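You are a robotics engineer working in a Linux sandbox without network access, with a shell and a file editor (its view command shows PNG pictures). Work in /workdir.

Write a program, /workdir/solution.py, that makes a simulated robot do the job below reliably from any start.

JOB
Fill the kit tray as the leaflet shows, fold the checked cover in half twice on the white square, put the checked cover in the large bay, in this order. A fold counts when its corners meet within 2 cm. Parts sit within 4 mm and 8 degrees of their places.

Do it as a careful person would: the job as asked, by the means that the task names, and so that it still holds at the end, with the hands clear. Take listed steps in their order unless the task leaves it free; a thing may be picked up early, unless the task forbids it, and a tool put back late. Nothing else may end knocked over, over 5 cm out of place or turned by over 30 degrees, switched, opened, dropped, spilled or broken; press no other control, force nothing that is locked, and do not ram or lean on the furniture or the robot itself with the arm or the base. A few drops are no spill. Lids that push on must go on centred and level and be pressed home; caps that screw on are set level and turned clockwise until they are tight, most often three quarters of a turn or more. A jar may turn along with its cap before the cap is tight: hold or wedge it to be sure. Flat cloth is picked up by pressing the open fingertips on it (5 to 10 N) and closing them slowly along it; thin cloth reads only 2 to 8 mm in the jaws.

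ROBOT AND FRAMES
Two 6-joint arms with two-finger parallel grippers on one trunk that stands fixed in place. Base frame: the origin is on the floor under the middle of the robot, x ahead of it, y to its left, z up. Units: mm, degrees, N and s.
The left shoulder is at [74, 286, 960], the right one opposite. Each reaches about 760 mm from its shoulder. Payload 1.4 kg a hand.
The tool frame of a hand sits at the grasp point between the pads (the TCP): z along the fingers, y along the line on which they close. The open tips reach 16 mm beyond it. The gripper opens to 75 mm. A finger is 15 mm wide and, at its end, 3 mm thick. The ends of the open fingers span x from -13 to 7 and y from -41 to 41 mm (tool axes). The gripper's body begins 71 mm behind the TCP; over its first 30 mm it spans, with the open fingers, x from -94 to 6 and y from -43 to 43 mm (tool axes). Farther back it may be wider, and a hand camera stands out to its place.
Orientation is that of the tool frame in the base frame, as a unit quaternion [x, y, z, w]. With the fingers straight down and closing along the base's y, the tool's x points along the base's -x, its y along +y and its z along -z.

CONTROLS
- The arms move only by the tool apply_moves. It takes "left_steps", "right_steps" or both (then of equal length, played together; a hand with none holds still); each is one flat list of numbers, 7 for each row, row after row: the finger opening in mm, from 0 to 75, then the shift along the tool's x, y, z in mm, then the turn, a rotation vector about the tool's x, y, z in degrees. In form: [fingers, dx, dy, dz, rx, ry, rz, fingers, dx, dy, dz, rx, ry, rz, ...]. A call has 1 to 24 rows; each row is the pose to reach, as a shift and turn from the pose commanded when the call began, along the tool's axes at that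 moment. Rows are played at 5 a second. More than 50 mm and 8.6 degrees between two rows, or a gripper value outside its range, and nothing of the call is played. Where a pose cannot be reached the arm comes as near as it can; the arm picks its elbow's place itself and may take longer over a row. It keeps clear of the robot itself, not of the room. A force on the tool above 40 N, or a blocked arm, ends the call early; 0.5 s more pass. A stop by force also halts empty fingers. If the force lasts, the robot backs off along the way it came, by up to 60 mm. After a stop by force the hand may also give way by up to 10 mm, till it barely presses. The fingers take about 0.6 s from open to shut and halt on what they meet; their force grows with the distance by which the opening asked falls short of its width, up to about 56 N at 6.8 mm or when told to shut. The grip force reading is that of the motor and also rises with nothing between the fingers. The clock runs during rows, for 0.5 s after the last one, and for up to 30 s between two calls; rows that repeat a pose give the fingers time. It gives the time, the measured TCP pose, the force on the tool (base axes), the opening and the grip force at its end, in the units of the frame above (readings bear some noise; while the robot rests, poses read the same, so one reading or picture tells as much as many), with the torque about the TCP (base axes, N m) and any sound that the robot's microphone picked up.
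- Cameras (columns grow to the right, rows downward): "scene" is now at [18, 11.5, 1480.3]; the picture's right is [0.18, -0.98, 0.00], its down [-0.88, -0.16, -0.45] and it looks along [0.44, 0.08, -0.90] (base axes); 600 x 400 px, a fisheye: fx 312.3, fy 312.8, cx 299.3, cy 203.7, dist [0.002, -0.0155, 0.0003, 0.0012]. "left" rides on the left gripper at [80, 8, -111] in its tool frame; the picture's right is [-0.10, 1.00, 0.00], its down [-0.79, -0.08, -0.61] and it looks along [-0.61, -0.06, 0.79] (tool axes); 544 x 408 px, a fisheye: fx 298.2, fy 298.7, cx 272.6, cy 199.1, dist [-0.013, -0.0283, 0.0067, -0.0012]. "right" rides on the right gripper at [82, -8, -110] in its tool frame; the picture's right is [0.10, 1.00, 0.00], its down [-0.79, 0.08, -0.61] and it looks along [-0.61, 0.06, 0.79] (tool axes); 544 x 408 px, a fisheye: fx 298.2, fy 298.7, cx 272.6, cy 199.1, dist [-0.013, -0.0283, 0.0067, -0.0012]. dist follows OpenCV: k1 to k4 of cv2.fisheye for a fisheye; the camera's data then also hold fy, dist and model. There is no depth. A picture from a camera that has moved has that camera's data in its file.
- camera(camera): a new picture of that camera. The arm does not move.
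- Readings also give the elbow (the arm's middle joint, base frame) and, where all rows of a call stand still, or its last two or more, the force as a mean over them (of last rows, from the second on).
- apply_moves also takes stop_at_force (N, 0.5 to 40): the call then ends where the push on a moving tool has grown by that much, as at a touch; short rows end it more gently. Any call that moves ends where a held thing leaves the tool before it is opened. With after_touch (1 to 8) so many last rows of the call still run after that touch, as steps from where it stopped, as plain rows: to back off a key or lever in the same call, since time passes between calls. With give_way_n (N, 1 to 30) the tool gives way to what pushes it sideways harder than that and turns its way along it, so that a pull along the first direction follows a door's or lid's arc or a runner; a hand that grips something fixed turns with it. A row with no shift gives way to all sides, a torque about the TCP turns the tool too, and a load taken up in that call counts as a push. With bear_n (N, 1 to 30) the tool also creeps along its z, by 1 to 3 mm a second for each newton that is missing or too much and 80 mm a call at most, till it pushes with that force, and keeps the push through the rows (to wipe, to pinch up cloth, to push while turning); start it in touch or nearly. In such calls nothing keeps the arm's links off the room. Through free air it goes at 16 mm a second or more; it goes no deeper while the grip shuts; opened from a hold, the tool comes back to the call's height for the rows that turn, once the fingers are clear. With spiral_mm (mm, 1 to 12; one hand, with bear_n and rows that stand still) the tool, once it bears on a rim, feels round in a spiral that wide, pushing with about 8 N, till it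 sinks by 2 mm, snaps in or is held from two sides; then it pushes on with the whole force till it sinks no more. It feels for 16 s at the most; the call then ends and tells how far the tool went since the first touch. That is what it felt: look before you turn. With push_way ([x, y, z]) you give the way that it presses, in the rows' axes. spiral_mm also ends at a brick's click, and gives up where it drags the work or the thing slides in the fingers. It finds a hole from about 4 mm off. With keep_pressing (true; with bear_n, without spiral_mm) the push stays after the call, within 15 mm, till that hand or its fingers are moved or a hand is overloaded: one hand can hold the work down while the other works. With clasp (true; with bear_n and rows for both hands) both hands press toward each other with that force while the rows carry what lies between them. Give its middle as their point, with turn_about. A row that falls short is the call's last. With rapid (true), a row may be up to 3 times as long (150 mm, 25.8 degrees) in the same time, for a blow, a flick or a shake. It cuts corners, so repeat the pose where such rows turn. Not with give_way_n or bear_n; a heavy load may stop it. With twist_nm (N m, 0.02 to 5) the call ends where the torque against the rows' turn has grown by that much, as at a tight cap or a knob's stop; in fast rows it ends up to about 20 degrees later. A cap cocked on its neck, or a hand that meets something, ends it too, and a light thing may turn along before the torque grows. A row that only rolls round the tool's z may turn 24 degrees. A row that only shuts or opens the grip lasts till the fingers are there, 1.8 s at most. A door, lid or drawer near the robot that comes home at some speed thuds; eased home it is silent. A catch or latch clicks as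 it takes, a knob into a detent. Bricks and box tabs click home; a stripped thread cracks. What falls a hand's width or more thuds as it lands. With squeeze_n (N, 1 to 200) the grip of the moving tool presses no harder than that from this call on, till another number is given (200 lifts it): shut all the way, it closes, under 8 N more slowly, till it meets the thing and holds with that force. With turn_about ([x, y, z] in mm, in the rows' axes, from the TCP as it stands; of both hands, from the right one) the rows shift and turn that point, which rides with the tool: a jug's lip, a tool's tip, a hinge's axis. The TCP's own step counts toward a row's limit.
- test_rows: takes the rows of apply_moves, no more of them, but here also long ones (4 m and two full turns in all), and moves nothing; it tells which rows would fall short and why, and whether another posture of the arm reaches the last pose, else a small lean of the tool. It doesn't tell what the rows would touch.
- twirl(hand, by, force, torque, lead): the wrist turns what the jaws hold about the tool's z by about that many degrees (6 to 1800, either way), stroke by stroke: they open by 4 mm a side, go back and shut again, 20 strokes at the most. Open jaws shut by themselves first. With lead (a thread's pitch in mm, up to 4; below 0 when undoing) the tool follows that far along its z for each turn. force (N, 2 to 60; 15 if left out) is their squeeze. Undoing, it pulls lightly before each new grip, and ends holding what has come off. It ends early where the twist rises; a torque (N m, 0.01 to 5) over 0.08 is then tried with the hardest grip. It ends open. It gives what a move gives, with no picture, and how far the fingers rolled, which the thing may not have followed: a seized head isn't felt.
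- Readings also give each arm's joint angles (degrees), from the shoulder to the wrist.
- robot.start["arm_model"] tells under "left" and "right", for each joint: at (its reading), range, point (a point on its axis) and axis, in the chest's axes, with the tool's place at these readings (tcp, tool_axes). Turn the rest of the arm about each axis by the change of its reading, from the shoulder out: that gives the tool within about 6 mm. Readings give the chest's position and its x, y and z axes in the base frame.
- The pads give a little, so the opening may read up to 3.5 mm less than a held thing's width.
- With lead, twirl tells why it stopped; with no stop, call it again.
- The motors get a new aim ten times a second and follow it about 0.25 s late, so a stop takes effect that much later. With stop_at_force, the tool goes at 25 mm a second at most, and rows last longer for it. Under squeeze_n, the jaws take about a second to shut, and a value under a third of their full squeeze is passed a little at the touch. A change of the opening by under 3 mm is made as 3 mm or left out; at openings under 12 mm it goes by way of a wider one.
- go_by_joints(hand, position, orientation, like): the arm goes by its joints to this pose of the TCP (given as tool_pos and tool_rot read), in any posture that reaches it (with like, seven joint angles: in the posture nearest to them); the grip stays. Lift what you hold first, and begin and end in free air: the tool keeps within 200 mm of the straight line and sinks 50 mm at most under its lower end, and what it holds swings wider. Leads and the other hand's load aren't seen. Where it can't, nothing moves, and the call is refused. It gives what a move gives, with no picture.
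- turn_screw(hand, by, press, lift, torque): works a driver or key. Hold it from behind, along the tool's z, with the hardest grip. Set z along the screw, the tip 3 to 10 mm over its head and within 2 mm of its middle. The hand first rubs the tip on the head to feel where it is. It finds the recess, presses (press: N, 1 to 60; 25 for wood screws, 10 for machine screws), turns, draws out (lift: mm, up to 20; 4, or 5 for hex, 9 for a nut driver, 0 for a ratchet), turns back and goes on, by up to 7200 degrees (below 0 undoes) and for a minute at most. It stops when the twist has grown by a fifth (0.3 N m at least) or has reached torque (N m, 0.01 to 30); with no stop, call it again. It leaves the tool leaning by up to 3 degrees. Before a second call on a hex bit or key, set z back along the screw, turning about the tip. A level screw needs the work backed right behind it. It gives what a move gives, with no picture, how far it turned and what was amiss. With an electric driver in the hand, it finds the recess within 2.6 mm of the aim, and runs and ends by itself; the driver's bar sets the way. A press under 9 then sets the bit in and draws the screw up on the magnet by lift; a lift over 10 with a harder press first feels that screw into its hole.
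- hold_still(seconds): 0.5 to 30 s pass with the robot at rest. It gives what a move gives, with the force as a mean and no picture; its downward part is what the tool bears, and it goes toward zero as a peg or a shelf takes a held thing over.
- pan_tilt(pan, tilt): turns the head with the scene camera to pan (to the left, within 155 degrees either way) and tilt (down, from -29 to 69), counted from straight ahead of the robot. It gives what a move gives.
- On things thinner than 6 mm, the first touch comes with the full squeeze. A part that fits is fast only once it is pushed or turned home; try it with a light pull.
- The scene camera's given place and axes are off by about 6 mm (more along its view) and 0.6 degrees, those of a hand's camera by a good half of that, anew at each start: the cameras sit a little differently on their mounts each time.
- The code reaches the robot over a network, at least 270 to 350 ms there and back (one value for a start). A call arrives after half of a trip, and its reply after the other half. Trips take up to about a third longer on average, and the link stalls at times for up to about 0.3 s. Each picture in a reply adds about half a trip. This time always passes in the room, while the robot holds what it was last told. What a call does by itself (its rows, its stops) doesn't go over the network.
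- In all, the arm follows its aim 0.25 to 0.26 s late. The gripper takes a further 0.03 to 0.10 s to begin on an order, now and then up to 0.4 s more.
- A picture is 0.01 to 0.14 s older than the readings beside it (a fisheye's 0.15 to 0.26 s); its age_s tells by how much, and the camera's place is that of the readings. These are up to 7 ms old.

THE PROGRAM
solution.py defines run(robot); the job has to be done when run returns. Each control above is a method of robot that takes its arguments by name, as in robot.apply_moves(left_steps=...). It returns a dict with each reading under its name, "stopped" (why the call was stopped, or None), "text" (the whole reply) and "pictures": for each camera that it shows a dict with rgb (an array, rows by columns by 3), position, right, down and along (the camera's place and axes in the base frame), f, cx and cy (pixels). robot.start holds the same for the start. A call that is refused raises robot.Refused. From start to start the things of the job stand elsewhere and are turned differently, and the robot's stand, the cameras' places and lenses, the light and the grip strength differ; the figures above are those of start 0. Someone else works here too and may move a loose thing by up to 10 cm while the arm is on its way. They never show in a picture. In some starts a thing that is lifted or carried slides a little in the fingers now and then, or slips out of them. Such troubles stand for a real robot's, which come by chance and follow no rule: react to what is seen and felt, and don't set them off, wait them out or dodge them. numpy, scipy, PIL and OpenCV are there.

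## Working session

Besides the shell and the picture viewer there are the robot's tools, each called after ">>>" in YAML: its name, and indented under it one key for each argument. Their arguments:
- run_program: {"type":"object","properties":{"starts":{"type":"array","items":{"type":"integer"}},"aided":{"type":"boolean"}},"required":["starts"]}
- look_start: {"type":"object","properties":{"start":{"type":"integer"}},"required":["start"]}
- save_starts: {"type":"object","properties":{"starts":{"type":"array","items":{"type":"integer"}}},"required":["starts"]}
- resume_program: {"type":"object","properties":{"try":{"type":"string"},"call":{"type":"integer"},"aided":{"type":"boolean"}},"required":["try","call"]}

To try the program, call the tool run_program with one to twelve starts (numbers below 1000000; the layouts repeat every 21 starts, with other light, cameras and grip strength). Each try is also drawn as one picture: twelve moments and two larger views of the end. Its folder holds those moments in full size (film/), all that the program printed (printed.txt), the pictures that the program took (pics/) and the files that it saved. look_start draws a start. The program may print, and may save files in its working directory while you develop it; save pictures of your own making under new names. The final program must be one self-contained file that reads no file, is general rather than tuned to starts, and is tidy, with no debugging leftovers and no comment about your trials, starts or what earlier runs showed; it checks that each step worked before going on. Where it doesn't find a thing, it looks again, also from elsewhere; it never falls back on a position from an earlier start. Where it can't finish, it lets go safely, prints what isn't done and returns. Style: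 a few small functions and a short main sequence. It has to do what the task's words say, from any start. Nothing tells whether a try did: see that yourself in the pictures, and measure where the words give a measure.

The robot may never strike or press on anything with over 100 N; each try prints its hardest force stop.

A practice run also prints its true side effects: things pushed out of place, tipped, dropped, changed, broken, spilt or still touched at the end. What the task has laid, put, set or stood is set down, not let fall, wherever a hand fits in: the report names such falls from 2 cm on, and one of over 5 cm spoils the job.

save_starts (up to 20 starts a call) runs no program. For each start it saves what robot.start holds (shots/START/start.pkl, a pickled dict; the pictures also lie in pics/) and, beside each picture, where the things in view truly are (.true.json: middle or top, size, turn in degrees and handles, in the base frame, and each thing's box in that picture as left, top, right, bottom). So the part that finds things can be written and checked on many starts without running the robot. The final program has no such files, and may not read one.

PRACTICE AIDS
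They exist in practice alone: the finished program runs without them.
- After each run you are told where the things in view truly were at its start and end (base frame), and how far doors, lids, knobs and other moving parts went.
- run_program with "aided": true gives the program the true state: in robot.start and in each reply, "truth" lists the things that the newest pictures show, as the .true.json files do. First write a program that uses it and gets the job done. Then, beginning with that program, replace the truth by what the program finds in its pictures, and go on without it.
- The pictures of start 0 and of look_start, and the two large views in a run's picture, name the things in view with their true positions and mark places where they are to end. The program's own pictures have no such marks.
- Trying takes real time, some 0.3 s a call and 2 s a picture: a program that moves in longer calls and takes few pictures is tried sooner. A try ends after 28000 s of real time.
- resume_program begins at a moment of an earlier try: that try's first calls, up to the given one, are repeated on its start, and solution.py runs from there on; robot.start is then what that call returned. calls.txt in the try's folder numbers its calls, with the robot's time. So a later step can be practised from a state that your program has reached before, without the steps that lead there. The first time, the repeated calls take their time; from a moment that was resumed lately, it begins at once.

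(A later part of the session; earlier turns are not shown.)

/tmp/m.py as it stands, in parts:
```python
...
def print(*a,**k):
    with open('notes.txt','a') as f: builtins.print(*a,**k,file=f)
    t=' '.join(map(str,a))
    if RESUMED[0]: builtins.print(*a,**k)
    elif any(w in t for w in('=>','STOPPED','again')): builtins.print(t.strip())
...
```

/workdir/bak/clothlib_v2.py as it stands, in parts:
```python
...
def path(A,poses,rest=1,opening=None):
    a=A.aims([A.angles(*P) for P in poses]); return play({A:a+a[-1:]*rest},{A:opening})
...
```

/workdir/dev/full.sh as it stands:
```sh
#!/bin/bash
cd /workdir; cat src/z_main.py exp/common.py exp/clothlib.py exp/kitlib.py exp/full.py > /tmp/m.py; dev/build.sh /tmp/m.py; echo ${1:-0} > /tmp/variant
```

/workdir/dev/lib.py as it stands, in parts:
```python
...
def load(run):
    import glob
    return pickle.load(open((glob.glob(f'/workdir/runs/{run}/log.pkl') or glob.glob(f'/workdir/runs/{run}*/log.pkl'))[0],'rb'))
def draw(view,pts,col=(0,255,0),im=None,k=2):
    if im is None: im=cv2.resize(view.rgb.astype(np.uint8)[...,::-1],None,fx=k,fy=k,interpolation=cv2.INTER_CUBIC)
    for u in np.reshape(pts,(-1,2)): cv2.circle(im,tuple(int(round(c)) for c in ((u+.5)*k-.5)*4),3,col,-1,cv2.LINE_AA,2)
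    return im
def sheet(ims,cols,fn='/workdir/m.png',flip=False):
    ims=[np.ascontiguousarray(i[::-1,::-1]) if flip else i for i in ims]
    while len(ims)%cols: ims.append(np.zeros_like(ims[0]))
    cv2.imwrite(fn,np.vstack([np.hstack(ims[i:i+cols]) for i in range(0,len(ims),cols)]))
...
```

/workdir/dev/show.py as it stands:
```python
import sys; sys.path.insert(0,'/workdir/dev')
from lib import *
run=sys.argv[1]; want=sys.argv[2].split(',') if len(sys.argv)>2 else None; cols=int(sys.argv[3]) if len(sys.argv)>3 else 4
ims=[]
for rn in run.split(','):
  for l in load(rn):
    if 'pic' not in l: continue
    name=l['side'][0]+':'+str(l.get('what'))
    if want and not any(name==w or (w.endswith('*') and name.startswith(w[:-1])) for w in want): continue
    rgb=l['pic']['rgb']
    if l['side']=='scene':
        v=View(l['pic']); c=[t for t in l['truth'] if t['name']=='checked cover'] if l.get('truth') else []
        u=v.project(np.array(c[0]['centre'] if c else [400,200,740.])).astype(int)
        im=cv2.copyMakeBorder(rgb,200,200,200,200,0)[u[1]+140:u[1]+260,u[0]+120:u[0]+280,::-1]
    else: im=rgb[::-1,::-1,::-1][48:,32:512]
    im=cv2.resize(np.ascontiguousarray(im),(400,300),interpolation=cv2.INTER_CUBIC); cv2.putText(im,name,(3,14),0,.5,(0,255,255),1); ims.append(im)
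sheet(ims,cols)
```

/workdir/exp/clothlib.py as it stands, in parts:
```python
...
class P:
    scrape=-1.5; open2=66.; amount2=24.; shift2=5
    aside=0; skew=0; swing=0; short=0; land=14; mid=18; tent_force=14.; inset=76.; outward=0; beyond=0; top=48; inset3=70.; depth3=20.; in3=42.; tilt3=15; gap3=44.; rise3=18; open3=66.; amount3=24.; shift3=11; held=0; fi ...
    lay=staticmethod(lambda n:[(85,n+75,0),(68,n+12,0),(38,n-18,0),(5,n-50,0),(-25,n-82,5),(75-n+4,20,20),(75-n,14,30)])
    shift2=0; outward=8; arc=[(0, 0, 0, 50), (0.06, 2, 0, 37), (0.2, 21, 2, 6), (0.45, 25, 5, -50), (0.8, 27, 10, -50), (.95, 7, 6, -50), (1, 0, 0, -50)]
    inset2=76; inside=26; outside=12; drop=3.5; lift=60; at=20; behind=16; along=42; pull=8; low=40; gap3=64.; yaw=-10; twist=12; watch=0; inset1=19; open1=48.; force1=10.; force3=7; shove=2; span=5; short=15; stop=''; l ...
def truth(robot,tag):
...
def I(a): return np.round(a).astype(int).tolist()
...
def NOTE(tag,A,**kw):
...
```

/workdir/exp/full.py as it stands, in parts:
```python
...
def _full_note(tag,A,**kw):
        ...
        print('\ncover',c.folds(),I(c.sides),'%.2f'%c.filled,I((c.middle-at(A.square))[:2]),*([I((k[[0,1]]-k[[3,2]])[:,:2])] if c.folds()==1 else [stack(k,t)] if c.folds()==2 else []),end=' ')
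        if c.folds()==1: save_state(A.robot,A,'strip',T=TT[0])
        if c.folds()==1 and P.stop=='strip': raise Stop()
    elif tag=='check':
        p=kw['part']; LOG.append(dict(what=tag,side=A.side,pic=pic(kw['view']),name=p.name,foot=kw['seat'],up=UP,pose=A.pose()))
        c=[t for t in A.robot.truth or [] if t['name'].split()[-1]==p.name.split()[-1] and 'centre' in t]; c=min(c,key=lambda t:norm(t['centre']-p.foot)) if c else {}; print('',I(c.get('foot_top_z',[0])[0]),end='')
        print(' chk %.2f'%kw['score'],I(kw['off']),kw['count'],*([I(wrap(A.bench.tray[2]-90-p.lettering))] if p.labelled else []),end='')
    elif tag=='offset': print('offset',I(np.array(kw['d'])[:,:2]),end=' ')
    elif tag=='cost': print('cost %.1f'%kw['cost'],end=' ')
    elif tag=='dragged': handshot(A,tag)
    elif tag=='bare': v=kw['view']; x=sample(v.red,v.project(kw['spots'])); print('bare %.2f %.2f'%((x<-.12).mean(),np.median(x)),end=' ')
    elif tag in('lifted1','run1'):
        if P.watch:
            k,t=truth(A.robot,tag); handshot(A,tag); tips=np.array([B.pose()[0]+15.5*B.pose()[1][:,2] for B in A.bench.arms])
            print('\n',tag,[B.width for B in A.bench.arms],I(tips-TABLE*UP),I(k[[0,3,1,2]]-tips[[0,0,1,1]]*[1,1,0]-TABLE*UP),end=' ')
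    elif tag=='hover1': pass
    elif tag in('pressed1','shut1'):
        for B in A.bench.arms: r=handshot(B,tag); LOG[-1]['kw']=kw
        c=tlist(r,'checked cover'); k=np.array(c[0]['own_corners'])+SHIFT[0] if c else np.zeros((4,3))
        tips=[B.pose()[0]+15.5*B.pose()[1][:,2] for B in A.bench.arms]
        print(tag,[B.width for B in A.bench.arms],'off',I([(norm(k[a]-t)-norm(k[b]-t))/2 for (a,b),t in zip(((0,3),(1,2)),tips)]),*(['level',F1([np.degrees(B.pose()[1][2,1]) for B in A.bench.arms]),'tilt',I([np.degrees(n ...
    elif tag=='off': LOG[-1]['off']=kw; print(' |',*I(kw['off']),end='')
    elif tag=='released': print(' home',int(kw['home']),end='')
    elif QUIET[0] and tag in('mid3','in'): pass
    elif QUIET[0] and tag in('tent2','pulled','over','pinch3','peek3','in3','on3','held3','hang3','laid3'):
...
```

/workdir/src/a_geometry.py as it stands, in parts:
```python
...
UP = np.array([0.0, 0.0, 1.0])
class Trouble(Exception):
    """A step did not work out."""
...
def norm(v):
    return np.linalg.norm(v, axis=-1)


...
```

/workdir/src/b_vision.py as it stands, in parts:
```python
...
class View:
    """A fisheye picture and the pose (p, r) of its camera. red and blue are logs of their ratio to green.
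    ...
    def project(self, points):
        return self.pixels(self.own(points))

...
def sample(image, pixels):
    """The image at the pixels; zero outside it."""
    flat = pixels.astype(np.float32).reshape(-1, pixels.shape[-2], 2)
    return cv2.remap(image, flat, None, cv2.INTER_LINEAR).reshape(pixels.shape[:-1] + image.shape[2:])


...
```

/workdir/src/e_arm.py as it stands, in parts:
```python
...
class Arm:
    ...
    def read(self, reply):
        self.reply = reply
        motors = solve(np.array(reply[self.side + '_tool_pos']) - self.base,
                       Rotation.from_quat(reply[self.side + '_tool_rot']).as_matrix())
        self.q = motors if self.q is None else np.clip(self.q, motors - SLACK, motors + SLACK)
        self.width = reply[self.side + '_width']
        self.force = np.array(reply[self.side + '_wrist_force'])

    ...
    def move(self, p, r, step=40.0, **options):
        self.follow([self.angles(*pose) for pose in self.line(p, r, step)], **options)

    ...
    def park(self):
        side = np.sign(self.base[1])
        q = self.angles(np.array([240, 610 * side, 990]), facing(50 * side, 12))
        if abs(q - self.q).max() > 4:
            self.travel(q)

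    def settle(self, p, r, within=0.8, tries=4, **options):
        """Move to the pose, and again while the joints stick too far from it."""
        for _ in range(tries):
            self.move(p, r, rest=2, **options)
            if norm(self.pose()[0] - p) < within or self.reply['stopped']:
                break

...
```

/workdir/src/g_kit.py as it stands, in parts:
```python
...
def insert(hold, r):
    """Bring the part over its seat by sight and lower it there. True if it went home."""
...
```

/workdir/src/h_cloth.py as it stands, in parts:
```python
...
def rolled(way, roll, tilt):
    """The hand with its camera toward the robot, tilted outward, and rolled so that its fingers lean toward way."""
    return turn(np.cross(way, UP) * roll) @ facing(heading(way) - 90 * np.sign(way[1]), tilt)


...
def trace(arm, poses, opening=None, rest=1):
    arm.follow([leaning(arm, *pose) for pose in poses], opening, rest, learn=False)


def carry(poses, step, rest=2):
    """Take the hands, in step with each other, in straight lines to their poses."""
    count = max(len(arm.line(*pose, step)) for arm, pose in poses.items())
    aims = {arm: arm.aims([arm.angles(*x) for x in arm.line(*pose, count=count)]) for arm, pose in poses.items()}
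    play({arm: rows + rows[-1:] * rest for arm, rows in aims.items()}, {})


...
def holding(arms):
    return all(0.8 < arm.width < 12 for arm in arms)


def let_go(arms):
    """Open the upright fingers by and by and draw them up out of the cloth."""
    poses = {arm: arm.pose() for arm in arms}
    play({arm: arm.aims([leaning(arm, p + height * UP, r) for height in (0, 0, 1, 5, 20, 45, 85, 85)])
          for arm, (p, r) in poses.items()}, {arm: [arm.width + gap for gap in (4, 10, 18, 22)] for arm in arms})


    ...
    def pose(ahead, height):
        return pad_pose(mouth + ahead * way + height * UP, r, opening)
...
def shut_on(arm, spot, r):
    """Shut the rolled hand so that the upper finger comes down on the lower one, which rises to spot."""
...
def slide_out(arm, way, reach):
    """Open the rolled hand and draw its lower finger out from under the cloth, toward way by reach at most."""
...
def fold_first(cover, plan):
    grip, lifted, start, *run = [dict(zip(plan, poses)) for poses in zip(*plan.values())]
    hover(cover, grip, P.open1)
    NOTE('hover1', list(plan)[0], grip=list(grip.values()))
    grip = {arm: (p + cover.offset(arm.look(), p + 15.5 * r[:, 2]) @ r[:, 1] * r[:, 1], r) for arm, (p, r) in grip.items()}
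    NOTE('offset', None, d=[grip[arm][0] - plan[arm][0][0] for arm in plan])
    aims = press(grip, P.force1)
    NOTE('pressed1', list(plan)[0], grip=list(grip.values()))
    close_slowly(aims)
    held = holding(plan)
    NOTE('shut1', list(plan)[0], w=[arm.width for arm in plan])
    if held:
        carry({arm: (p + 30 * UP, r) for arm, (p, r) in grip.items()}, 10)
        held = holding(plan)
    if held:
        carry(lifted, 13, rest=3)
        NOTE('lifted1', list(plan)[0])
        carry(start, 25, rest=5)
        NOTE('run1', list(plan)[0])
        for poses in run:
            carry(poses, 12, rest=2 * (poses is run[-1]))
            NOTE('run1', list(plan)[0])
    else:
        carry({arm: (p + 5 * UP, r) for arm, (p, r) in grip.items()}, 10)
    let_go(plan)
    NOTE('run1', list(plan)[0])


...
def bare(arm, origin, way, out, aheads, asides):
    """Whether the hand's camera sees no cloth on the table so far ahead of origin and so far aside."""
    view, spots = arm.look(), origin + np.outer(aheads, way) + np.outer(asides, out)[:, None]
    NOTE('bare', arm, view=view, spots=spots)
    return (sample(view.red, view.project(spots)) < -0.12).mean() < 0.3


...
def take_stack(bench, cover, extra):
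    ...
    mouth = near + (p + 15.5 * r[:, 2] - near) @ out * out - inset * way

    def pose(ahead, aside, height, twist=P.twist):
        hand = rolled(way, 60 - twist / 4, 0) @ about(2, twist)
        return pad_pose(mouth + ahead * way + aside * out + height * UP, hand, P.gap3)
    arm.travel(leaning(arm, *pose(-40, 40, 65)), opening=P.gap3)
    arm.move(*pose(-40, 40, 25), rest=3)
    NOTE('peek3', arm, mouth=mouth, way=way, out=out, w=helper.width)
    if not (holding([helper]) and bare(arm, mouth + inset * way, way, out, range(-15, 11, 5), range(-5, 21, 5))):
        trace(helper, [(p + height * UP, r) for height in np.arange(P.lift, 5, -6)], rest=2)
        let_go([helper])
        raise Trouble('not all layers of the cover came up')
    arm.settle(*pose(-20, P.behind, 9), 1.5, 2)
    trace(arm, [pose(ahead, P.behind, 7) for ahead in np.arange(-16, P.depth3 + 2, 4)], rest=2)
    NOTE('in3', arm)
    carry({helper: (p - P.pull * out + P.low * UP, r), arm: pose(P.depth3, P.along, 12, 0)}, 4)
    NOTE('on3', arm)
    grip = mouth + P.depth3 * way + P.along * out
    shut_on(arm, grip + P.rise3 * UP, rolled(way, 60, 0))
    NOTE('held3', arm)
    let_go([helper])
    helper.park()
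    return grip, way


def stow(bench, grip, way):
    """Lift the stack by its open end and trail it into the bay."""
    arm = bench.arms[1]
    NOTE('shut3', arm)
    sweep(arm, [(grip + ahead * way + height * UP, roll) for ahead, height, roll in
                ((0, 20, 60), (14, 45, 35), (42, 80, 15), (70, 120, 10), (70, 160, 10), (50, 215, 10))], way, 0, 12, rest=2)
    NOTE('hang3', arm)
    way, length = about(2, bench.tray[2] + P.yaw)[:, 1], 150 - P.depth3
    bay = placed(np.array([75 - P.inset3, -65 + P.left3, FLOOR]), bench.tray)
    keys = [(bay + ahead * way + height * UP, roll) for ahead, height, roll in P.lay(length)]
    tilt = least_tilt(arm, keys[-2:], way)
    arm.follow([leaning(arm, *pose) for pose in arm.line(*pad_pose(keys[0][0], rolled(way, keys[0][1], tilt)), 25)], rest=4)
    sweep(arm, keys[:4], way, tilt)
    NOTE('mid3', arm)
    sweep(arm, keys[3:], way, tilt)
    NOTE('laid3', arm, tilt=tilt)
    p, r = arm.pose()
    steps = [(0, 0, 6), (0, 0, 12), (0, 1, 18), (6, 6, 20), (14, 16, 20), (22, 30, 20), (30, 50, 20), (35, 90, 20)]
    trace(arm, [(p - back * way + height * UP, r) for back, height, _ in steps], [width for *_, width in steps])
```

```bash
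cd /workdir; python3 dev/show.py 150_start8/,150_start9/ 'r:peek3,r:in3,r:on3,r:held3' 4
```

```text
(no output)
```

View /workdir/m.png

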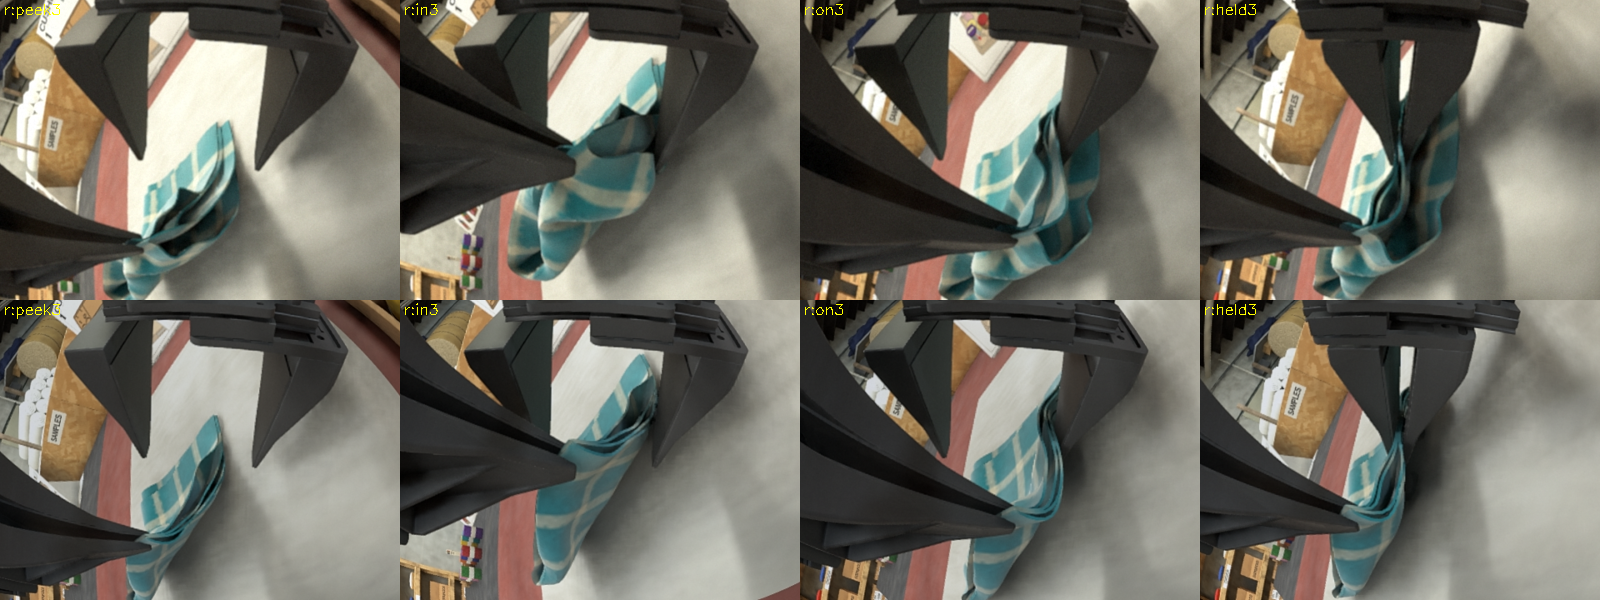

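```bash
cd /workdir; cat > dev/s9.py <<'E'
import sys,os; sys.path.insert(0,'dev')
from lib import *
ims=[]
for f in sorted(glob.glob('runs/1[1-5]*/log.pkl')):
    run=f.split('/')[1]; kw=None
    for l in load(run):
        if l.get('what')=='peek3' and 'kw' in l and 'mouth' in l['kw']: kw=l['kw']; pk=l
        if l.get('what')=='held3' and kw and 'campose' in l:
            o=[]
            for L,ah,asd in ((pk,range(5,31,5),range(-5,21,5)),(pk,range(5,31,5),range(0,31,5)),(l,range(10,31,5),range(10,41,5)),(l,range(10,31,5),range(25,51,5))):
                v=View(L['pic']); v.p,v.r=L['campose']; spots=kw['mouth']+np.outer(ah,kw['way'])+np.outer(asd,kw['out'])[:,None]
                o.append('%.2f'%(sample(v.red,v.project(spots))<-.12).mean())
            print(run,*o)
            if run.startswith('150'): ims.append(cv2.resize(draw(v,v.project(spots),k=1),(400,300)))
sheet(ims,5,flip=True)
E
python3 dev/s9.py
```

```text
123_start9 0.06 0.21 0.31 0.07
124_start1 0.00 0.12 0.00 0.00
125_start2 0.00 0.12 0.00 0.00
128_start7 0.25 0.31 0.17 0.07
129_start7 0.11 0.21 0.97 0.63
130_start9 0.69 0.67 0.51 0.30
131_start1 0.08 0.26 0.00 0.00
132_start2 0.31 0.50 0.00 0.00
133_start9 0.00 0.00 0.00 0.00
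134_start1 0.00 0.00 0.00 0.00
135_start2 0.00 0.00 0.00 0.00
140_start3 0.00 0.00 0.00 0.00
150_start1 0.00 0.10 0.00 0.00
150_start2 0.00 0.12 0.09 0.03
150_start20 0.00 0.00 0.00 0.00
150_start8 0.14 0.29 0.71 0.67
150_start9 0.00 0.00 0.00 0.00
```

```bash
cd /workdir; python3 - <<'E'
p='src/h_cloth.py'; s=open(p).read()
a=s.index("    if not (holding([helper]) and bare(arm, mouth + inset"); b=s.index("def stow(")
s=s[:a]+'''    grip = mouth + P.depth3 * way + P.along * out
    held = holding([helper]) and bare(arm, mouth, way, out, range(5, 31, 5), range(-5, 21, 5))
    if held:
        arm.settle(*pose(-20, P.behind, 9), 1.5, 2)
        trace(arm, [pose(ahead, P.behind, 7) for ahead in np.arange(-16, P.depth3 + 2, 4)], rest=2)
        NOTE('in3', arm)
        carry({helper: (p - P.pull * out + P.low * UP, r), arm: pose(P.depth3, P.along, 12, 0)}, 4)
        NOTE('on3', arm)
        held = shut_on(arm, grip + P.rise3 * UP, rolled(way, 60, 0))
        held = held and bare(arm, mouth, way, out, range(10, 31, 5), range(25, 51, 5))
        NOTE('held3', arm)
        if not held:
            slide_out(arm, -way, 55)
    if not held:
        helper.move(p + 6 * UP, r, 6, rest=2, learn=False)
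    let_go([helper])
    helper.park()
    if not held:
        raise Trouble('not all layers of the cover came up')
    return grip, way


'''+s[b:]
s=s.replace("< -0.12).mean() < 0.3","< -0.12).mean() < 0.12")
open(p,'w').write(s)
E
sed -i 's/inset2=76/inset2=60/' exp/clothlib.py; python3 dev/show.py 150_start20/,150_start9/ 'r:pressed1,r:shut1,l:pressed1,l:shut1' 4; grep -n -i "stop" runs/150_start20/calls.txt | tail -5; sed -n '345,356p' runs/150_start20/calls.txt | cut -c1-200
```

```text
345 747.0 s apply_moves
346 748.4 s apply_moves
347 750.4 s apply_moves
348 750.7 s camera
349 751.2 s camera
350 755.9 s apply_moves
351 757.3 s apply_moves
352 757.6 s camera
353 758.0 s camera
354 760.4 s apply_moves
355 764.2 s apply_moves
356 767.1 s apply_moves
```

View /workdir/m.png

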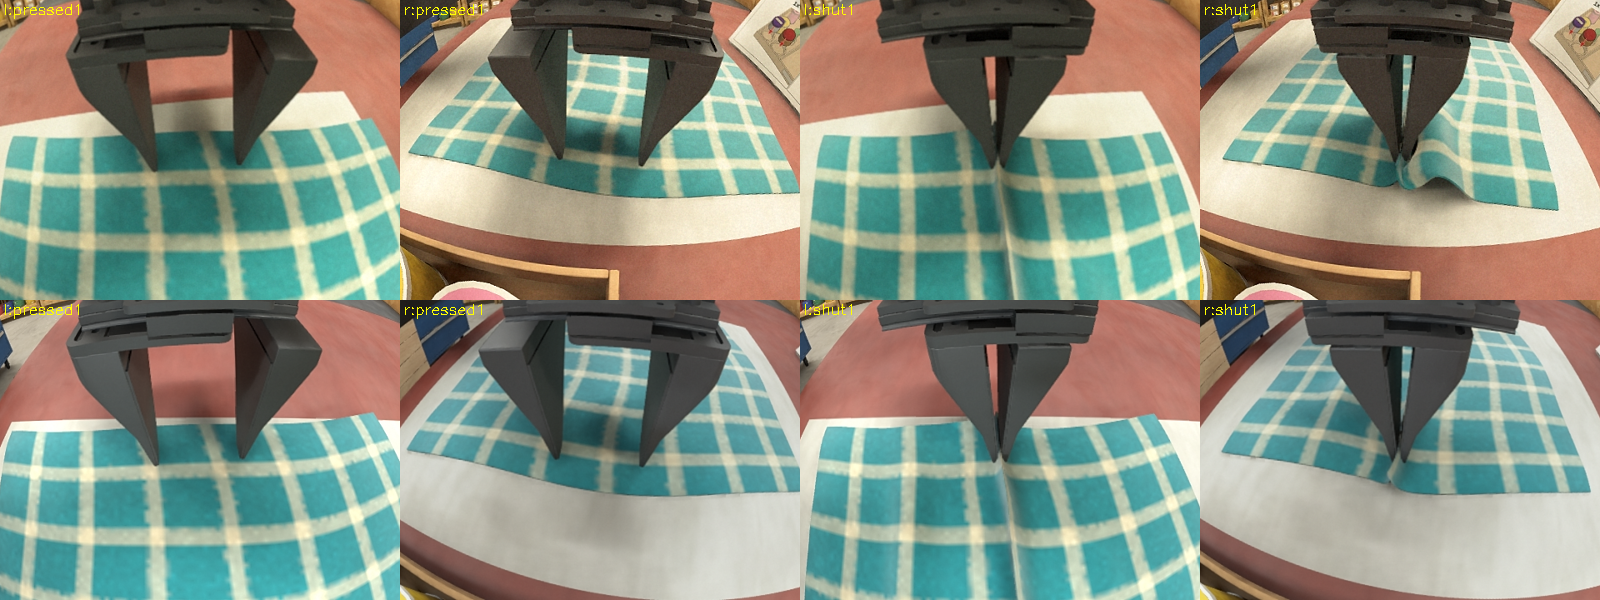

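```bash
cd /workdir; python3 - <<'E'
p='src/h_cloth.py'; s=open(p).read()
s=s.replace("for arm, (p, r) in grip.items()}, 10)\n        held = holding(plan)\n","for arm, (p, r) in grip.items()}, 10)\n        NOTE('raised1', list(plan)[0])\n        held = holding(plan)\n")
open(p,'w').write(s)
p='exp/full.py'; s=open(p).read()
s=s.replace("elif tag in('pressed1','shut1'):","elif tag in('pressed1','shut1','raised1'):")
s=s.replace("    elif tag=='cost':","    elif tag=='close':\n        if kw['count']<50 or norm(kw['off'])>6: print(' close %.2f'%kw['score'],kw['count'],I(kw['off']),end='')\n    elif tag=='cost':")
open(p,'w').write(s)
E
rm -f /tmp/nokit; dev/full.sh
```

```text
2030 solution.py
```

>>> run_program:
  starts: [25,26,27,31,39,24,28,33,34,35,36,37]
  aided: true

```text
start 25: the program ran to its end; ended at 1005 s after 453 calls; force stops 0; side effects: none; picture: runs/153_start25/film.png
truly, at the start (base frame, mm): thread spool middle [523.0, -292.0, 768.0], turned -153.0 degrees; thread spool middle [686.0, 64.0, 768.0], turned -165.0 degrees; braid reel middle [451.0, -308.0, 760.0], turned -159.0 degrees; needle tube middle [566.0, 32.0, 769.0], turned 108.0 degrees; button tin middle [634.0, -149.0, 760.0], turned -76.0 degrees; pincushion middle [674.0, -22.0, 763.0], turned -1.0 degrees; checked cover middle [513.0, 308.0, 741.0], its own corners [[335.0, 440.0, 741.0], [380.0, 141.0, 742.0], [681.0, 181.0, 741.0], [636.0, 480.0, 741.0]], 100% lying open; white square top [485.0, 290.0, 740.0], turned -90.0 degrees; large bay top [425.0, -140.0, 745.0], turned -90.0 degrees; kit tray middle [425.0, -75.0, 758.0], turned -90.0 degrees
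truly, at the end (base frame, mm): thread spool middle [489.0, -8.0, 773.0], turned -113.0 degrees; thread spool middle [489.0, 54.0, 773.0], turned 175.0 degrees; braid reel middle [426.0, 54.0, 765.0], turned -89.0 degrees; needle tube middle [426.0, -9.0, 774.0], turned 97.0 degrees; button tin middle [360.0, 52.0, 765.0], turned -89.0 degrees; pincushion middle [360.0, -8.0, 767.0], turned 10.0 degrees; checked cover middle [428.0, -141.0, 751.0], its own corners [[502.0, -214.0, 747.0], [498.0, -210.0, 746.0], [487.0, -226.0, 746.0], [492.0, -210.0, 748.0]], 28% lying open; white square top [485.0, 290.0, 740.0], turned -90.0 degrees; large bay top [425.0, -140.0, 745.0], turned -90.0 degrees
=> [[11, 16], [15, 12], [5, 16]] max 19 top 38 open 0.28 in bay [[75, 72, 13], [-70, 70, 9], [-68, -71, 3], [77, -74, 2]]

start 26: the program ran to its end; ended at 1053 s after 516 calls; force stops 1, the hardest at 40 N; side effects: none; picture: runs/153_start26/film.png
truly, at the start (base frame, mm): thread spool middle [564.0, -360.0, 768.0], turned 134.0 degrees; thread spool middle [559.0, -236.0, 768.0], turned -39.0 degrees; braid reel middle [644.0, -432.0, 760.0], turned 81.0 degrees; needle tube middle [513.0, -106.0, 769.0], turned -49.0 degrees; button tin middle [588.0, -77.0, 760.0], turned 104.0 degrees; pincushion middle [765.0, -247.0, 763.0], turned 34.0 degrees; checked cover middle [454.0, 188.0, 741.0], its own corners [[263.0, 300.0, 741.0], [340.0, 8.0, 742.0], [635.0, 80.0, 741.0], [557.0, 372.0, 741.0]], 100% lying open; white square top [435.0, 140.0, 740.0], turned -90.0 degrees; large bay top [375.0, -290.0, 745.0], turned -90.0 degrees; kit tray middle [375.0, -225.0, 758.0], turned -90.0 degrees
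truly, at the end (base frame, mm): thread spool middle [440.0, -159.0, 773.0], turned 154.0 degrees; thread spool middle [440.0, -97.0, 773.0], turned -21.0 degrees; braid reel middle [376.0, -98.0, 765.0], turned 150.0 degrees; needle tube middle [375.0, -159.0, 774.0], turned -29.0 degrees; button tin middle [310.0, -98.0, 765.0], turned -89.0 degrees; pincushion middle [312.0, -160.0, 767.0], turned 72.0 degrees; checked cover middle [383.0, -299.0, 753.0], its own corners [[462.0, -355.0, 747.0], [403.0, -370.0, 751.0], [443.0, -376.0, 756.0], [454.0, -364.0, 746.0]], 26% lying open; white square top [435.0, 140.0, 740.0], turned -90.0 degrees; large bay top [375.0, -290.0, 745.0], turned -90.0 degrees; fabric roll middle [380.0, 905.0, 775.0], turned -90.0 degrees; fabric roll middle [455.0, 905.0, 775.0], turned -90.0 degrees; fabric roll middle [380.0, 980.0, 775.0], turned -90.0 degrees
Looking again: the end of the cover is not in the hand.
Looking again: the end of the cover is not in the hand.
=> [[-40, 6], [19, 21], [11, 12]] max 61 top 39 open 0.26 in bay [[69, 66, 14], [-74, 51, 12], [-46, -90, 1], [68, -86, 11]]

start 27: the program ran to its end; ended at 1017 s after 480 calls; force stops 0; side effects: none; picture: runs/153_start27/film.png
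truly, at the start (base frame, mm): thread spool middle [559.0, -211.0, 768.0], turned 42.0 degrees; thread spool middle [596.0, -299.0, 768.0], turned 110.0 degrees; braid reel middle [437.0, -420.0, 760.0], turned 155.0 degrees; needle tube middle [599.0, -129.0, 769.0], turned -178.0 degrees; button tin middle [521.0, -84.0, 760.0], turned 73.0 degrees; pincushion middle [697.0, -375.0, 763.0], turned 1.0 degrees; checked cover middle [417.0, 197.0, 741.0], its own corners [[264.0, 358.0, 741.0], [257.0, 56.0, 742.0], [560.0, 42.0, 741.0], [568.0, 345.0, 741.0]], 100% lying open; white square top [435.0, 190.0, 740.0], turned -90.0 degrees; large bay top [375.0, -240.0, 745.0], turned -90.0 degrees; kit tray middle [375.0, -175.0, 758.0], turned -90.0 degrees
truly, at the end (base frame, mm): thread spool middle [437.0, -110.0, 773.0], turned 72.0 degrees; thread spool middle [437.0, -47.0, 773.0], turned 149.0 degrees; braid reel middle [374.0, -48.0, 765.0], turned -113.0 degrees; needle tube middle [373.0, -111.0, 774.0], turned -167.0 degrees; button tin middle [310.0, -48.0, 765.0], turned -90.0 degrees; pincushion middle [309.0, -112.0, 767.0], turned 61.0 degrees; checked cover middle [385.0, -243.0, 750.0], its own corners [[463.0, -310.0, 752.0], [454.0, -310.0, 746.0], [459.0, -311.0, 747.0], [460.0, -312.0, 749.0]], 26% lying open; white square top [435.0, 190.0, 740.0], turned -90.0 degrees; large bay top [374.0, -241.0, 745.0], turned -90.0 degrees; fabric roll middle [380.0, 955.0, 775.0], turned -90.0 degrees
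Looking again: the end of the cover is not in the hand.
STOPPED the cover does not lie in the bay

start 31: the program ran to its end; ended at 1156 s after 542 calls; force stops 1, the hardest at 40 N; side effects: none; picture: runs/153_start31/film.png
truly, at the start (base frame, mm): thread spool middle [523.0, -179.0, 768.0], turned 141.0 degrees; thread spool middle [434.0, -399.0, 768.0], turned -3.0 degrees; braid reel middle [660.0, -300.0, 760.0], turned -13.0 degrees; needle tube middle [541.0, -315.0, 769.0], turned -135.0 degrees; button tin middle [729.0, -153.0, 760.0], turned 75.0 degrees; pincushion middle [511.0, -82.0, 763.0], turned 45.0 degrees; checked cover middle [354.0, 256.0, 741.0], its own corners [[176.0, 388.0, 741.0], [221.0, 90.0, 742.0], [522.0, 128.0, 741.0], [477.0, 428.0, 741.0]], 100% lying open; white square top [385.0, 240.0, 740.0], turned -90.0 degrees; large bay top [325.0, -190.0, 745.0], turned -90.0 degrees; kit tray middle [325.0, -125.0, 758.0], turned -90.0 degrees; leaflet middle [705.0, 157.0, 873.0], turned -94.0 degrees
truly, at the end (base frame, mm): thread spool middle [389.0, -60.0, 773.0], turned 171.0 degrees; thread spool middle [389.0, 3.0, 773.0], turned 48.0 degrees; braid reel middle [325.0, 3.0, 765.0], turned 45.0 degrees; needle tube middle [325.0, -60.0, 774.0], turned -95.0 degrees; button tin middle [262.0, 3.0, 765.0], turned -90.0 degrees; pincushion middle [260.0, -60.0, 767.0], turned 25.0 degrees; checked cover middle [325.0, -193.0, 754.0], its own corners [[408.0, -251.0, 754.0], [345.0, -272.0, 747.0], [400.0, -256.0, 746.0], [403.0, -257.0, 748.0]], 26% lying open; white square top [385.0, 240.0, 740.0], turned -90.0 degrees; large bay top [325.0, -190.0, 745.0], turned -90.0 degrees
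Looking again: the braid reel is not in the hand.
Looking again: the end of the cover is not in the hand.
=> [[-55, -16], [8, 5], [3, -1]] max 67 top 41 open 0.26 in bay [[73, 58, 15], [-73, 59, 15], [-65, -85, 12], [78, -67, 3]]

start 39: the program ran to its end; ended at 802 s after 345 calls; force stops 0; side effects: ck pins on the floor; picture: runs/153_start39/film.png
truly, at the start (base frame, mm): thread spool middle [492.0, -81.0, 768.0], turned -149.0 degrees; thread spool middle [416.0, -393.0, 768.0], turned -9.0 degrees; braid reel middle [519.0, -397.0, 760.0], turned 139.0 degrees; needle tube middle [565.0, -177.0, 769.0], turned -17.0 degrees; button tin middle [507.0, -241.0, 760.0], turned -75.0 degrees; pincushion middle [735.0, -129.0, 763.0], turned -29.0 degrees; checked cover middle [409.0, 201.0, 741.0], its own corners [[212.0, 303.0, 741.0], [304.0, 16.0, 742.0], [595.0, 102.0, 741.0], [503.0, 390.0, 741.0]], 100% lying open; white square top [385.0, 190.0, 740.0], turned -90.0 degrees; large bay top [325.0, -240.0, 745.0], turned -90.0 degrees; kit tray middle [325.0, -175.0, 758.0], turned -90.0 degrees
truly, at the end (base frame, mm): thread spool middle [389.0, -109.0, 773.0], turned -169.0 degrees; thread spool middle [389.0, -46.0, 773.0], turned 51.0 degrees; braid reel middle [325.0, -47.0, 765.0], turned -133.0 degrees; needle tube middle [325.0, -109.0, 774.0], turned 12.0 degrees; button tin middle [507.0, -241.0, 760.0], turned -75.0 degrees; pincushion middle [193.0, -570.0, 23.0], turned -85.0 degrees; checked cover middle [409.0, 201.0, 741.0], its own corners [[212.0, 303.0, 741.0], [304.0, 16.0, 742.0], [595.0, 102.0, 741.0], [503.0, 390.0, 741.0]], 100% lying open; white square top [385.0, 190.0, 740.0], turned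 -90.0 degrees; large bay top [325.0, -240.0, 745.0], turned -90.0 degrees; fabric roll middle [405.0, 955.0, 775.0], turned -90.0 degrees
Looking again: the braid reel is not where it was.
Looking again: the pincushion is not in the hand.
Looking again: the pincushion is not where it was.
Looking again: the pincushion is not where it was.
Looking again: the pincushion is not where it was.
Looking again: the pincushion is not in sight.
Looking again: the pincushion is not in sight.
STOPPED the pincushion is not where it was

start 24: the program ran to its end; ended at 1058 s after 484 calls; force stops 0; side effects: none; picture: runs/153_start24/film.png
truly, at the start (base frame, mm): thread spool middle [481.0, -314.0, 768.0], turned 117.0 degrees; thread spool middle [351.0, -341.0, 768.0], turned -93.0 degrees; braid reel middle [497.0, -222.0, 760.0], turned -147.0 degrees; needle tube middle [494.0, 17.0, 769.0], turned -82.0 degrees; button tin middle [566.0, -44.0, 760.0], turned 125.0 degrees; pincushion middle [588.0, -196.0, 763.0], turned -35.0 degrees; checked cover middle [403.0, 288.0, 741.0], its own corners [[196.0, 367.0, 741.0], [320.0, 92.0, 742.0], [599.0, 211.0, 741.0], [475.0, 487.0, 741.0]], 100% lying open; white square top [385.0, 240.0, 740.0], turned -90.0 degrees; large bay top [325.0, -190.0, 745.0], turned -90.0 degrees; kit tray middle [325.0, -125.0, 758.0], turned -90.0 degrees
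truly, at the end (base frame, mm): thread spool middle [389.0, -59.0, 773.0], turned 177.0 degrees; thread spool middle [389.0, 3.0, 773.0], turned -53.0 degrees; braid reel middle [325.0, 3.0, 765.0], turned -78.0 degrees; needle tube middle [326.0, -59.0, 774.0], turned -112.0 degrees; button tin middle [262.0, 3.0, 765.0], turned -90.0 degrees; pincushion middle [261.0, -58.0, 767.0], turned -86.0 degrees; checked cover middle [320.0, -200.0, 751.0], its own corners [[397.0, -266.0, 746.0], [380.0, -281.0, 746.0], [366.0, -287.0, 768.0], [389.0, -261.0, 746.0]], 28% lying open; white square top [385.0, 240.0, 740.0], turned -90.0 degrees; large bay top [325.0, -190.0, 745.0], turned -90.0 degrees
Looking again: not all layers of the cover came up.
=> [[14, 6], [31, 21], [23, 26]] max 43 top 29 open 0.28 in bay [[71, 57, 4], [-81, 57, 8], [-75, -91, 5], [72, -76, 1]]

start 28: the program ran to its end; ended at 1219 s after 557 calls; force stops 0; side effects: none; picture: runs/153_start28/film.png
truly, at the start (base frame, mm): thread spool middle [545.0, -240.0, 768.0], turned 30.0 degrees; thread spool middle [466.0, -67.0, 768.0], turned -92.0 degrees; braid reel middle [522.0, -318.0, 760.0], turned -162.0 degrees; needle tube middle [520.0, -160.0, 769.0], turned -40.0 degrees; button tin middle [519.0, 18.0, 760.0], turned -72.0 degrees; pincushion middle [534.0, -73.0, 763.0], turned 84.0 degrees; checked cover middle [419.0, 254.0, 741.0], its own corners [[271.0, 419.0, 741.0], [255.0, 118.0, 742.0], [557.0, 95.0, 741.0], [574.0, 397.0, 741.0]], 100% lying open; white square top [385.0, 240.0, 740.0], turned -90.0 degrees; large bay top [325.0, -190.0, 745.0], turned -90.0 degrees; kit tray middle [325.0, -125.0, 758.0], turned -90.0 degrees
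truly, at the end (base frame, mm): thread spool middle [390.0, -59.0, 773.0], turned -74.0 degrees; thread spool middle [390.0, 4.0, 773.0], turned -64.0 degrees; braid reel middle [326.0, 2.0, 765.0], turned -72.0 degrees; needle tube middle [326.0, -58.0, 774.0], turned -10.0 degrees; button tin middle [262.0, 3.0, 765.0], turned -94.0 degrees; pincushion middle [262.0, -59.0, 767.0], turned 123.0 degrees; checked cover middle [318.0, -200.0, 751.0], its own corners [[400.0, -275.0, 746.0], [373.0, -276.0, 746.0], [357.0, -283.0, 758.0], [393.0, -266.0, 746.0]], 27% lying open; white square top [385.0, 240.0, 740.0], turned -90.0 degrees; large bay top [325.0, -190.0, 745.0], turned -90.0 degrees
Looking again: the teal spool is not in the hand.
Looking again: the end of the cover is not in the hand.
Looking again: not all layers of the cover came up.
=> [[16, 7], [43, 8], [36, 17]] max 45 top 27 open 0.27 in bay [[-79, 63, 16], [-88, -76, 5], [75, -85, 1], [67, 57, 10]]

start 33: the program ran to its end; ended at 1056 s after 506 calls; force stops 0; side effects: none; picture: runs/153_start33/film.png
truly, at the start (base frame, mm): thread spool middle [482.0, -73.0, 768.0], turned -90.0 degrees; thread spool middle [503.0, -225.0, 768.0], turned 7.0 degrees; braid reel middle [632.0, -142.0, 760.0], turned -75.0 degrees; needle tube middle [544.0, -22.0, 769.0], turned -77.0 degrees; button tin middle [561.0, 100.0, 760.0], turned -158.0 degrees; pincushion middle [397.0, -339.0, 763.0], turned 174.0 degrees; checked cover middle [375.0, 312.0, 741.0], its own corners [[264.0, 503.0, 741.0], [188.0, 211.0, 742.0], [480.0, 128.0, 741.0], [556.0, 421.0, 741.0]], 100% lying open; white square top [385.0, 290.0, 740.0], turned -90.0 degrees; large bay top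 [325.0, -140.0, 745.0], turned -90.0 degrees; kit tray middle [325.0, -75.0, 758.0], turned -90.0 degrees
truly, at the end (base frame, mm): thread spool middle [389.0, -9.0, 773.0], turned -70.0 degrees; thread spool middle [389.0, 53.0, 773.0], turned 46.0 degrees; braid reel middle [325.0, 53.0, 765.0], turned -46.0 degrees; needle tube middle [325.0, -9.0, 774.0], turned -57.0 degrees; button tin middle [262.0, 52.0, 765.0], turned -90.0 degrees; pincushion middle [262.0, -8.0, 767.0], turned -136.0 degrees; checked cover middle [329.0, -139.0, 751.0], its own corners [[413.0, -191.0, 748.0], [394.0, -218.0, 747.0], [403.0, -212.0, 750.0], [403.0, -198.0, 750.0]], 27% lying open; white square top [385.0, 290.0, 740.0], turned -90.0 degrees; large bay top [325.0, -140.0, 745.0], turned -90.0 degrees
Looking again: the end of the cover is not in the hand.
Looking again: the end of the cover is not in the hand.
=> [[-9, -6], [10, 21], [0, 14]] max 33 top 26 open 0.27 in bay [[75, 70, 17], [-75, 65, 16], [-62, -85, 9], [78, -72, 5]]

start 34: the program ran to its end; ended at 890 s after 406 calls; force stops 0; side effects: none; picture: runs/153_start34/film.png
truly, at the start (base frame, mm): thread spool middle [576.0, -208.0, 768.0], turned 178.0 degrees; thread spool middle [577.0, -469.0, 768.0], turned 55.0 degrees; braid reel middle [551.0, -365.0, 760.0], turned -5.0 degrees; needle tube middle [566.0, -61.0, 769.0], turned 155.0 degrees; button tin middle [493.0, -71.0, 760.0], turned -162.0 degrees; pincushion middle [519.0, -291.0, 763.0], turned -70.0 degrees; checked cover middle [400.0, 197.0, 741.0], its own corners [[204.0, 300.0, 741.0], [294.0, 12.0, 742.0], [586.0, 97.0, 741.0], [495.0, 386.0, 741.0]], 100% lying open; white square top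 [385.0, 140.0, 740.0], turned -90.0 degrees; large bay top [325.0, -290.0, 745.0], turned -90.0 degrees; kit tray middle [325.0, -225.0, 758.0], turned -90.0 degrees; leaflet middle [726.0, -28.0, 873.0], turned -90.0 degrees
truly, at the end (base frame, mm): thread spool middle [388.0, -159.0, 773.0], turned -162.0 degrees; thread spool middle [389.0, -97.0, 773.0], turned 104.0 degrees; braid reel middle [325.0, -98.0, 765.0], turned 85.0 degrees; needle tube middle [324.0, -159.0, 774.0], turned 154.0 degrees; button tin middle [262.0, -96.0, 765.0], turned -90.0 degrees; pincushion middle [260.0, -160.0, 767.0], turned -31.0 degrees; checked cover middle [331.0, -293.0, 750.0], its own corners [[412.0, -362.0, 746.0], [389.0, -370.0, 746.0], [385.0, -372.0, 748.0], [399.0, -367.0, 746.0]], 28% lying open; white square top [385.0, 140.0, 740.0], turned -90.0 degrees; large bay top [325.0, -290.0, 745.0], turned -90.0 degrees; fabric roll middle [405.0, 905.0, 775.0], turned -90.0 degrees; fabric roll middle [480.0, 905.0, 775.0], turned -90.0 degrees
=> [[4, 2], [27, 10], [14, 5]] max 29 top 34 open 0.28 in bay [[82, 68, 2], [-67, 72, 11], [-73, -72, 8], [87, -72, 1]]

start 35: the program ran to its end; ended at 982 s after 457 calls; force stops 0; side effects: none; picture: runs/153_start35/film.png
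truly, at the start (base frame, mm): thread spool middle [512.0, -164.0, 768.0], turned 8.0 degrees; thread spool middle [484.0, -247.0, 768.0], turned -179.0 degrees; braid reel middle [485.0, -346.0, 760.0], turned 19.0 degrees; needle tube middle [562.0, 44.0, 769.0], turned 70.0 degrees; button tin middle [489.0, -38.0, 760.0], turned 89.0 degrees; pincushion middle [632.0, -165.0, 763.0], turned -41.0 degrees; checked cover middle [362.0, 239.0, 741.0], its own corners [[199.0, 389.0, 741.0], [212.0, 87.0, 742.0], [516.0, 95.0, 741.0], [502.0, 397.0, 741.0]], 100% lying open; white square top [385.0, 240.0, 740.0], turned -90.0 degrees; large bay top [325.0, -190.0, 745.0], turned -90.0 degrees; kit tray middle [325.0, -125.0, 758.0], turned -90.0 degrees; leaflet middle [737.0, 99.0, 873.0], turned -93.0 degrees
truly, at the end (base frame, mm): thread spool middle [389.0, -59.0, 773.0], turned 48.0 degrees; thread spool middle [389.0, 4.0, 773.0], turned -139.0 degrees; braid reel middle [326.0, 3.0, 765.0], turned 109.0 degrees; needle tube middle [325.0, -59.0, 774.0], turned 41.0 degrees; button tin middle [260.0, 4.0, 765.0], turned -90.0 degrees; pincushion middle [262.0, -59.0, 767.0], turned 48.0 degrees; checked cover middle [332.0, -193.0, 751.0], its own corners [[414.0, -260.0, 746.0], [399.0, -264.0, 746.0], [392.0, -274.0, 746.0], [408.0, -255.0, 746.0]], 28% lying open; white square top [385.0, 240.0, 740.0], turned -90.0 degrees; large bay top [325.0, -190.0, 745.0], turned -90.0 degrees
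=> [[7, 10], [22, 14], [16, 19]] max 26 top 29 open 0.28 in bay [[83, 65, 15], [-69, 64, 11], [-56, -82, 16], [89, -70, 1]]

start 36: the program ran to its end; ended at 930 s after 423 calls; force stops 0; side effects: none; picture: runs/153_start36/film.png
truly, at the start (base frame, mm): thread spool middle [575.0, 6.0, 768.0], turned -128.0 degrees; thread spool middle [543.0, -182.0, 768.0], turned -87.0 degrees; braid reel middle [477.0, -296.0, 760.0], turned 78.0 degrees; needle tube middle [478.0, -146.0, 769.0], turned -86.0 degrees; button tin middle [474.0, 31.0, 760.0], turned 103.0 degrees; pincushion middle [560.0, -336.0, 763.0], turned -59.0 degrees; checked cover middle [420.0, 261.0, 741.0], its own corners [[296.0, 445.0, 741.0], [239.0, 148.0, 742.0], [535.0, 85.0, 741.0], [593.0, 382.0, 741.0]], 100% lying open; white square top [385.0, 240.0, 740.0], turned -90.0 degrees; large bay top [325.0, -190.0, 745.0], turned -90.0 degrees; kit tray middle [325.0, -125.0, 758.0], turned -90.0 degrees; leaflet middle [729.0, 125.0, 873.0], turned -90.0 degrees
truly, at the end (base frame, mm): thread spool middle [389.0, -60.0, 773.0], turned -161.0 degrees; thread spool middle [389.0, 3.0, 773.0], turned -47.0 degrees; braid reel middle [326.0, 3.0, 765.0], turned 157.0 degrees; needle tube middle [326.0, -59.0, 774.0], turned -65.0 degrees; button tin middle [261.0, 3.0, 765.0], turned -90.0 degrees; pincushion middle [262.0, -59.0, 767.0], turned -20.0 degrees; checked cover middle [332.0, -194.0, 752.0], its own corners [[413.0, -260.0, 746.0], [407.0, -259.0, 746.0], [393.0, -272.0, 746.0], [409.0, -253.0, 746.0]], 26% lying open; white square top [385.0, 240.0, 740.0], turned -90.0 degrees; large bay top [325.0, -190.0, 745.0], turned -90.0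 degrees
=> [[14, 13], [20, 12], [16, 19]] max 25 top 31 open 0.26 in bay [[70, 74, 13], [-74, 54, 7], [-40, -89, 1], [88, -70, 1]]

start 37: the program ran to its end; ended at 1004 s after 449 calls; force stops 0; side effects: none; picture: runs/153_start37/film.png
truly, at the start (base frame, mm): thread spool middle [468.0, -37.0, 768.0], turned -177.0 degrees; thread spool middle [509.0, -231.0, 768.0], turned 2.0 degrees; braid reel middle [520.0, -125.0, 760.0], turned 38.0 degrees; needle tube middle [456.0, -121.0, 769.0], turned -6.0 degrees; button tin middle [607.0, -194.0, 760.0], turned -27.0 degrees; pincushion middle [562.0, -27.0, 763.0], turned -43.0 degrees; checked cover middle [371.0, 209.0, 741.0], its own corners [[185.0, 329.0, 741.0], [249.0, 34.0, 742.0], [547.0, 93.0, 741.0], [482.0, 389.0, 741.0]], 100% lying open; white square top [385.0, 190.0, 740.0], turned -90.0 degrees; large bay top [325.0, -240.0, 745.0], turned -90.0 degrees; kit tray middle [325.0, -175.0, 758.0], turned -90.0 degrees; leaflet middle [726.0, 82.0, 873.0], turned -88.0 degrees
truly, at the end (base frame, mm): thread spool middle [389.0, -109.0, 773.0], turned 173.0 degrees; thread spool middle [390.0, -47.0, 773.0], turned 33.0 degrees; braid reel middle [326.0, -47.0, 765.0], turned 97.0 degrees; needle tube middle [324.0, -109.0, 774.0], turned 23.0 degrees; button tin middle [262.0, -46.0, 765.0], turned -90.0 degrees; pincushion middle [261.0, -110.0, 767.0], turned -14.0 degrees; checked cover middle [325.0, -251.0, 755.0], its own corners [[390.0, -314.0, 766.0], [373.0, -329.0, 763.0], [385.0, -331.0, 773.0], [396.0, -319.0, 764.0]], 27% lying open; white square top [385.0, 190.0, 740.0], turned -90.0 degrees; large bay top [325.0, -240.0, 745.0],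 turned -90.0 degrees; fabric roll middle [405.0, 955.0, 775.0], turned -90.0 degrees
Looking again: the pink spool is not where it was.
=> [[-12, 2], [5, 17], [11, 12]] max 25 top 49 open 0.27 in bay [[77, 49, 4], [-75, 53, 13], [-75, -92, 5], [60, -91, 28]]
```

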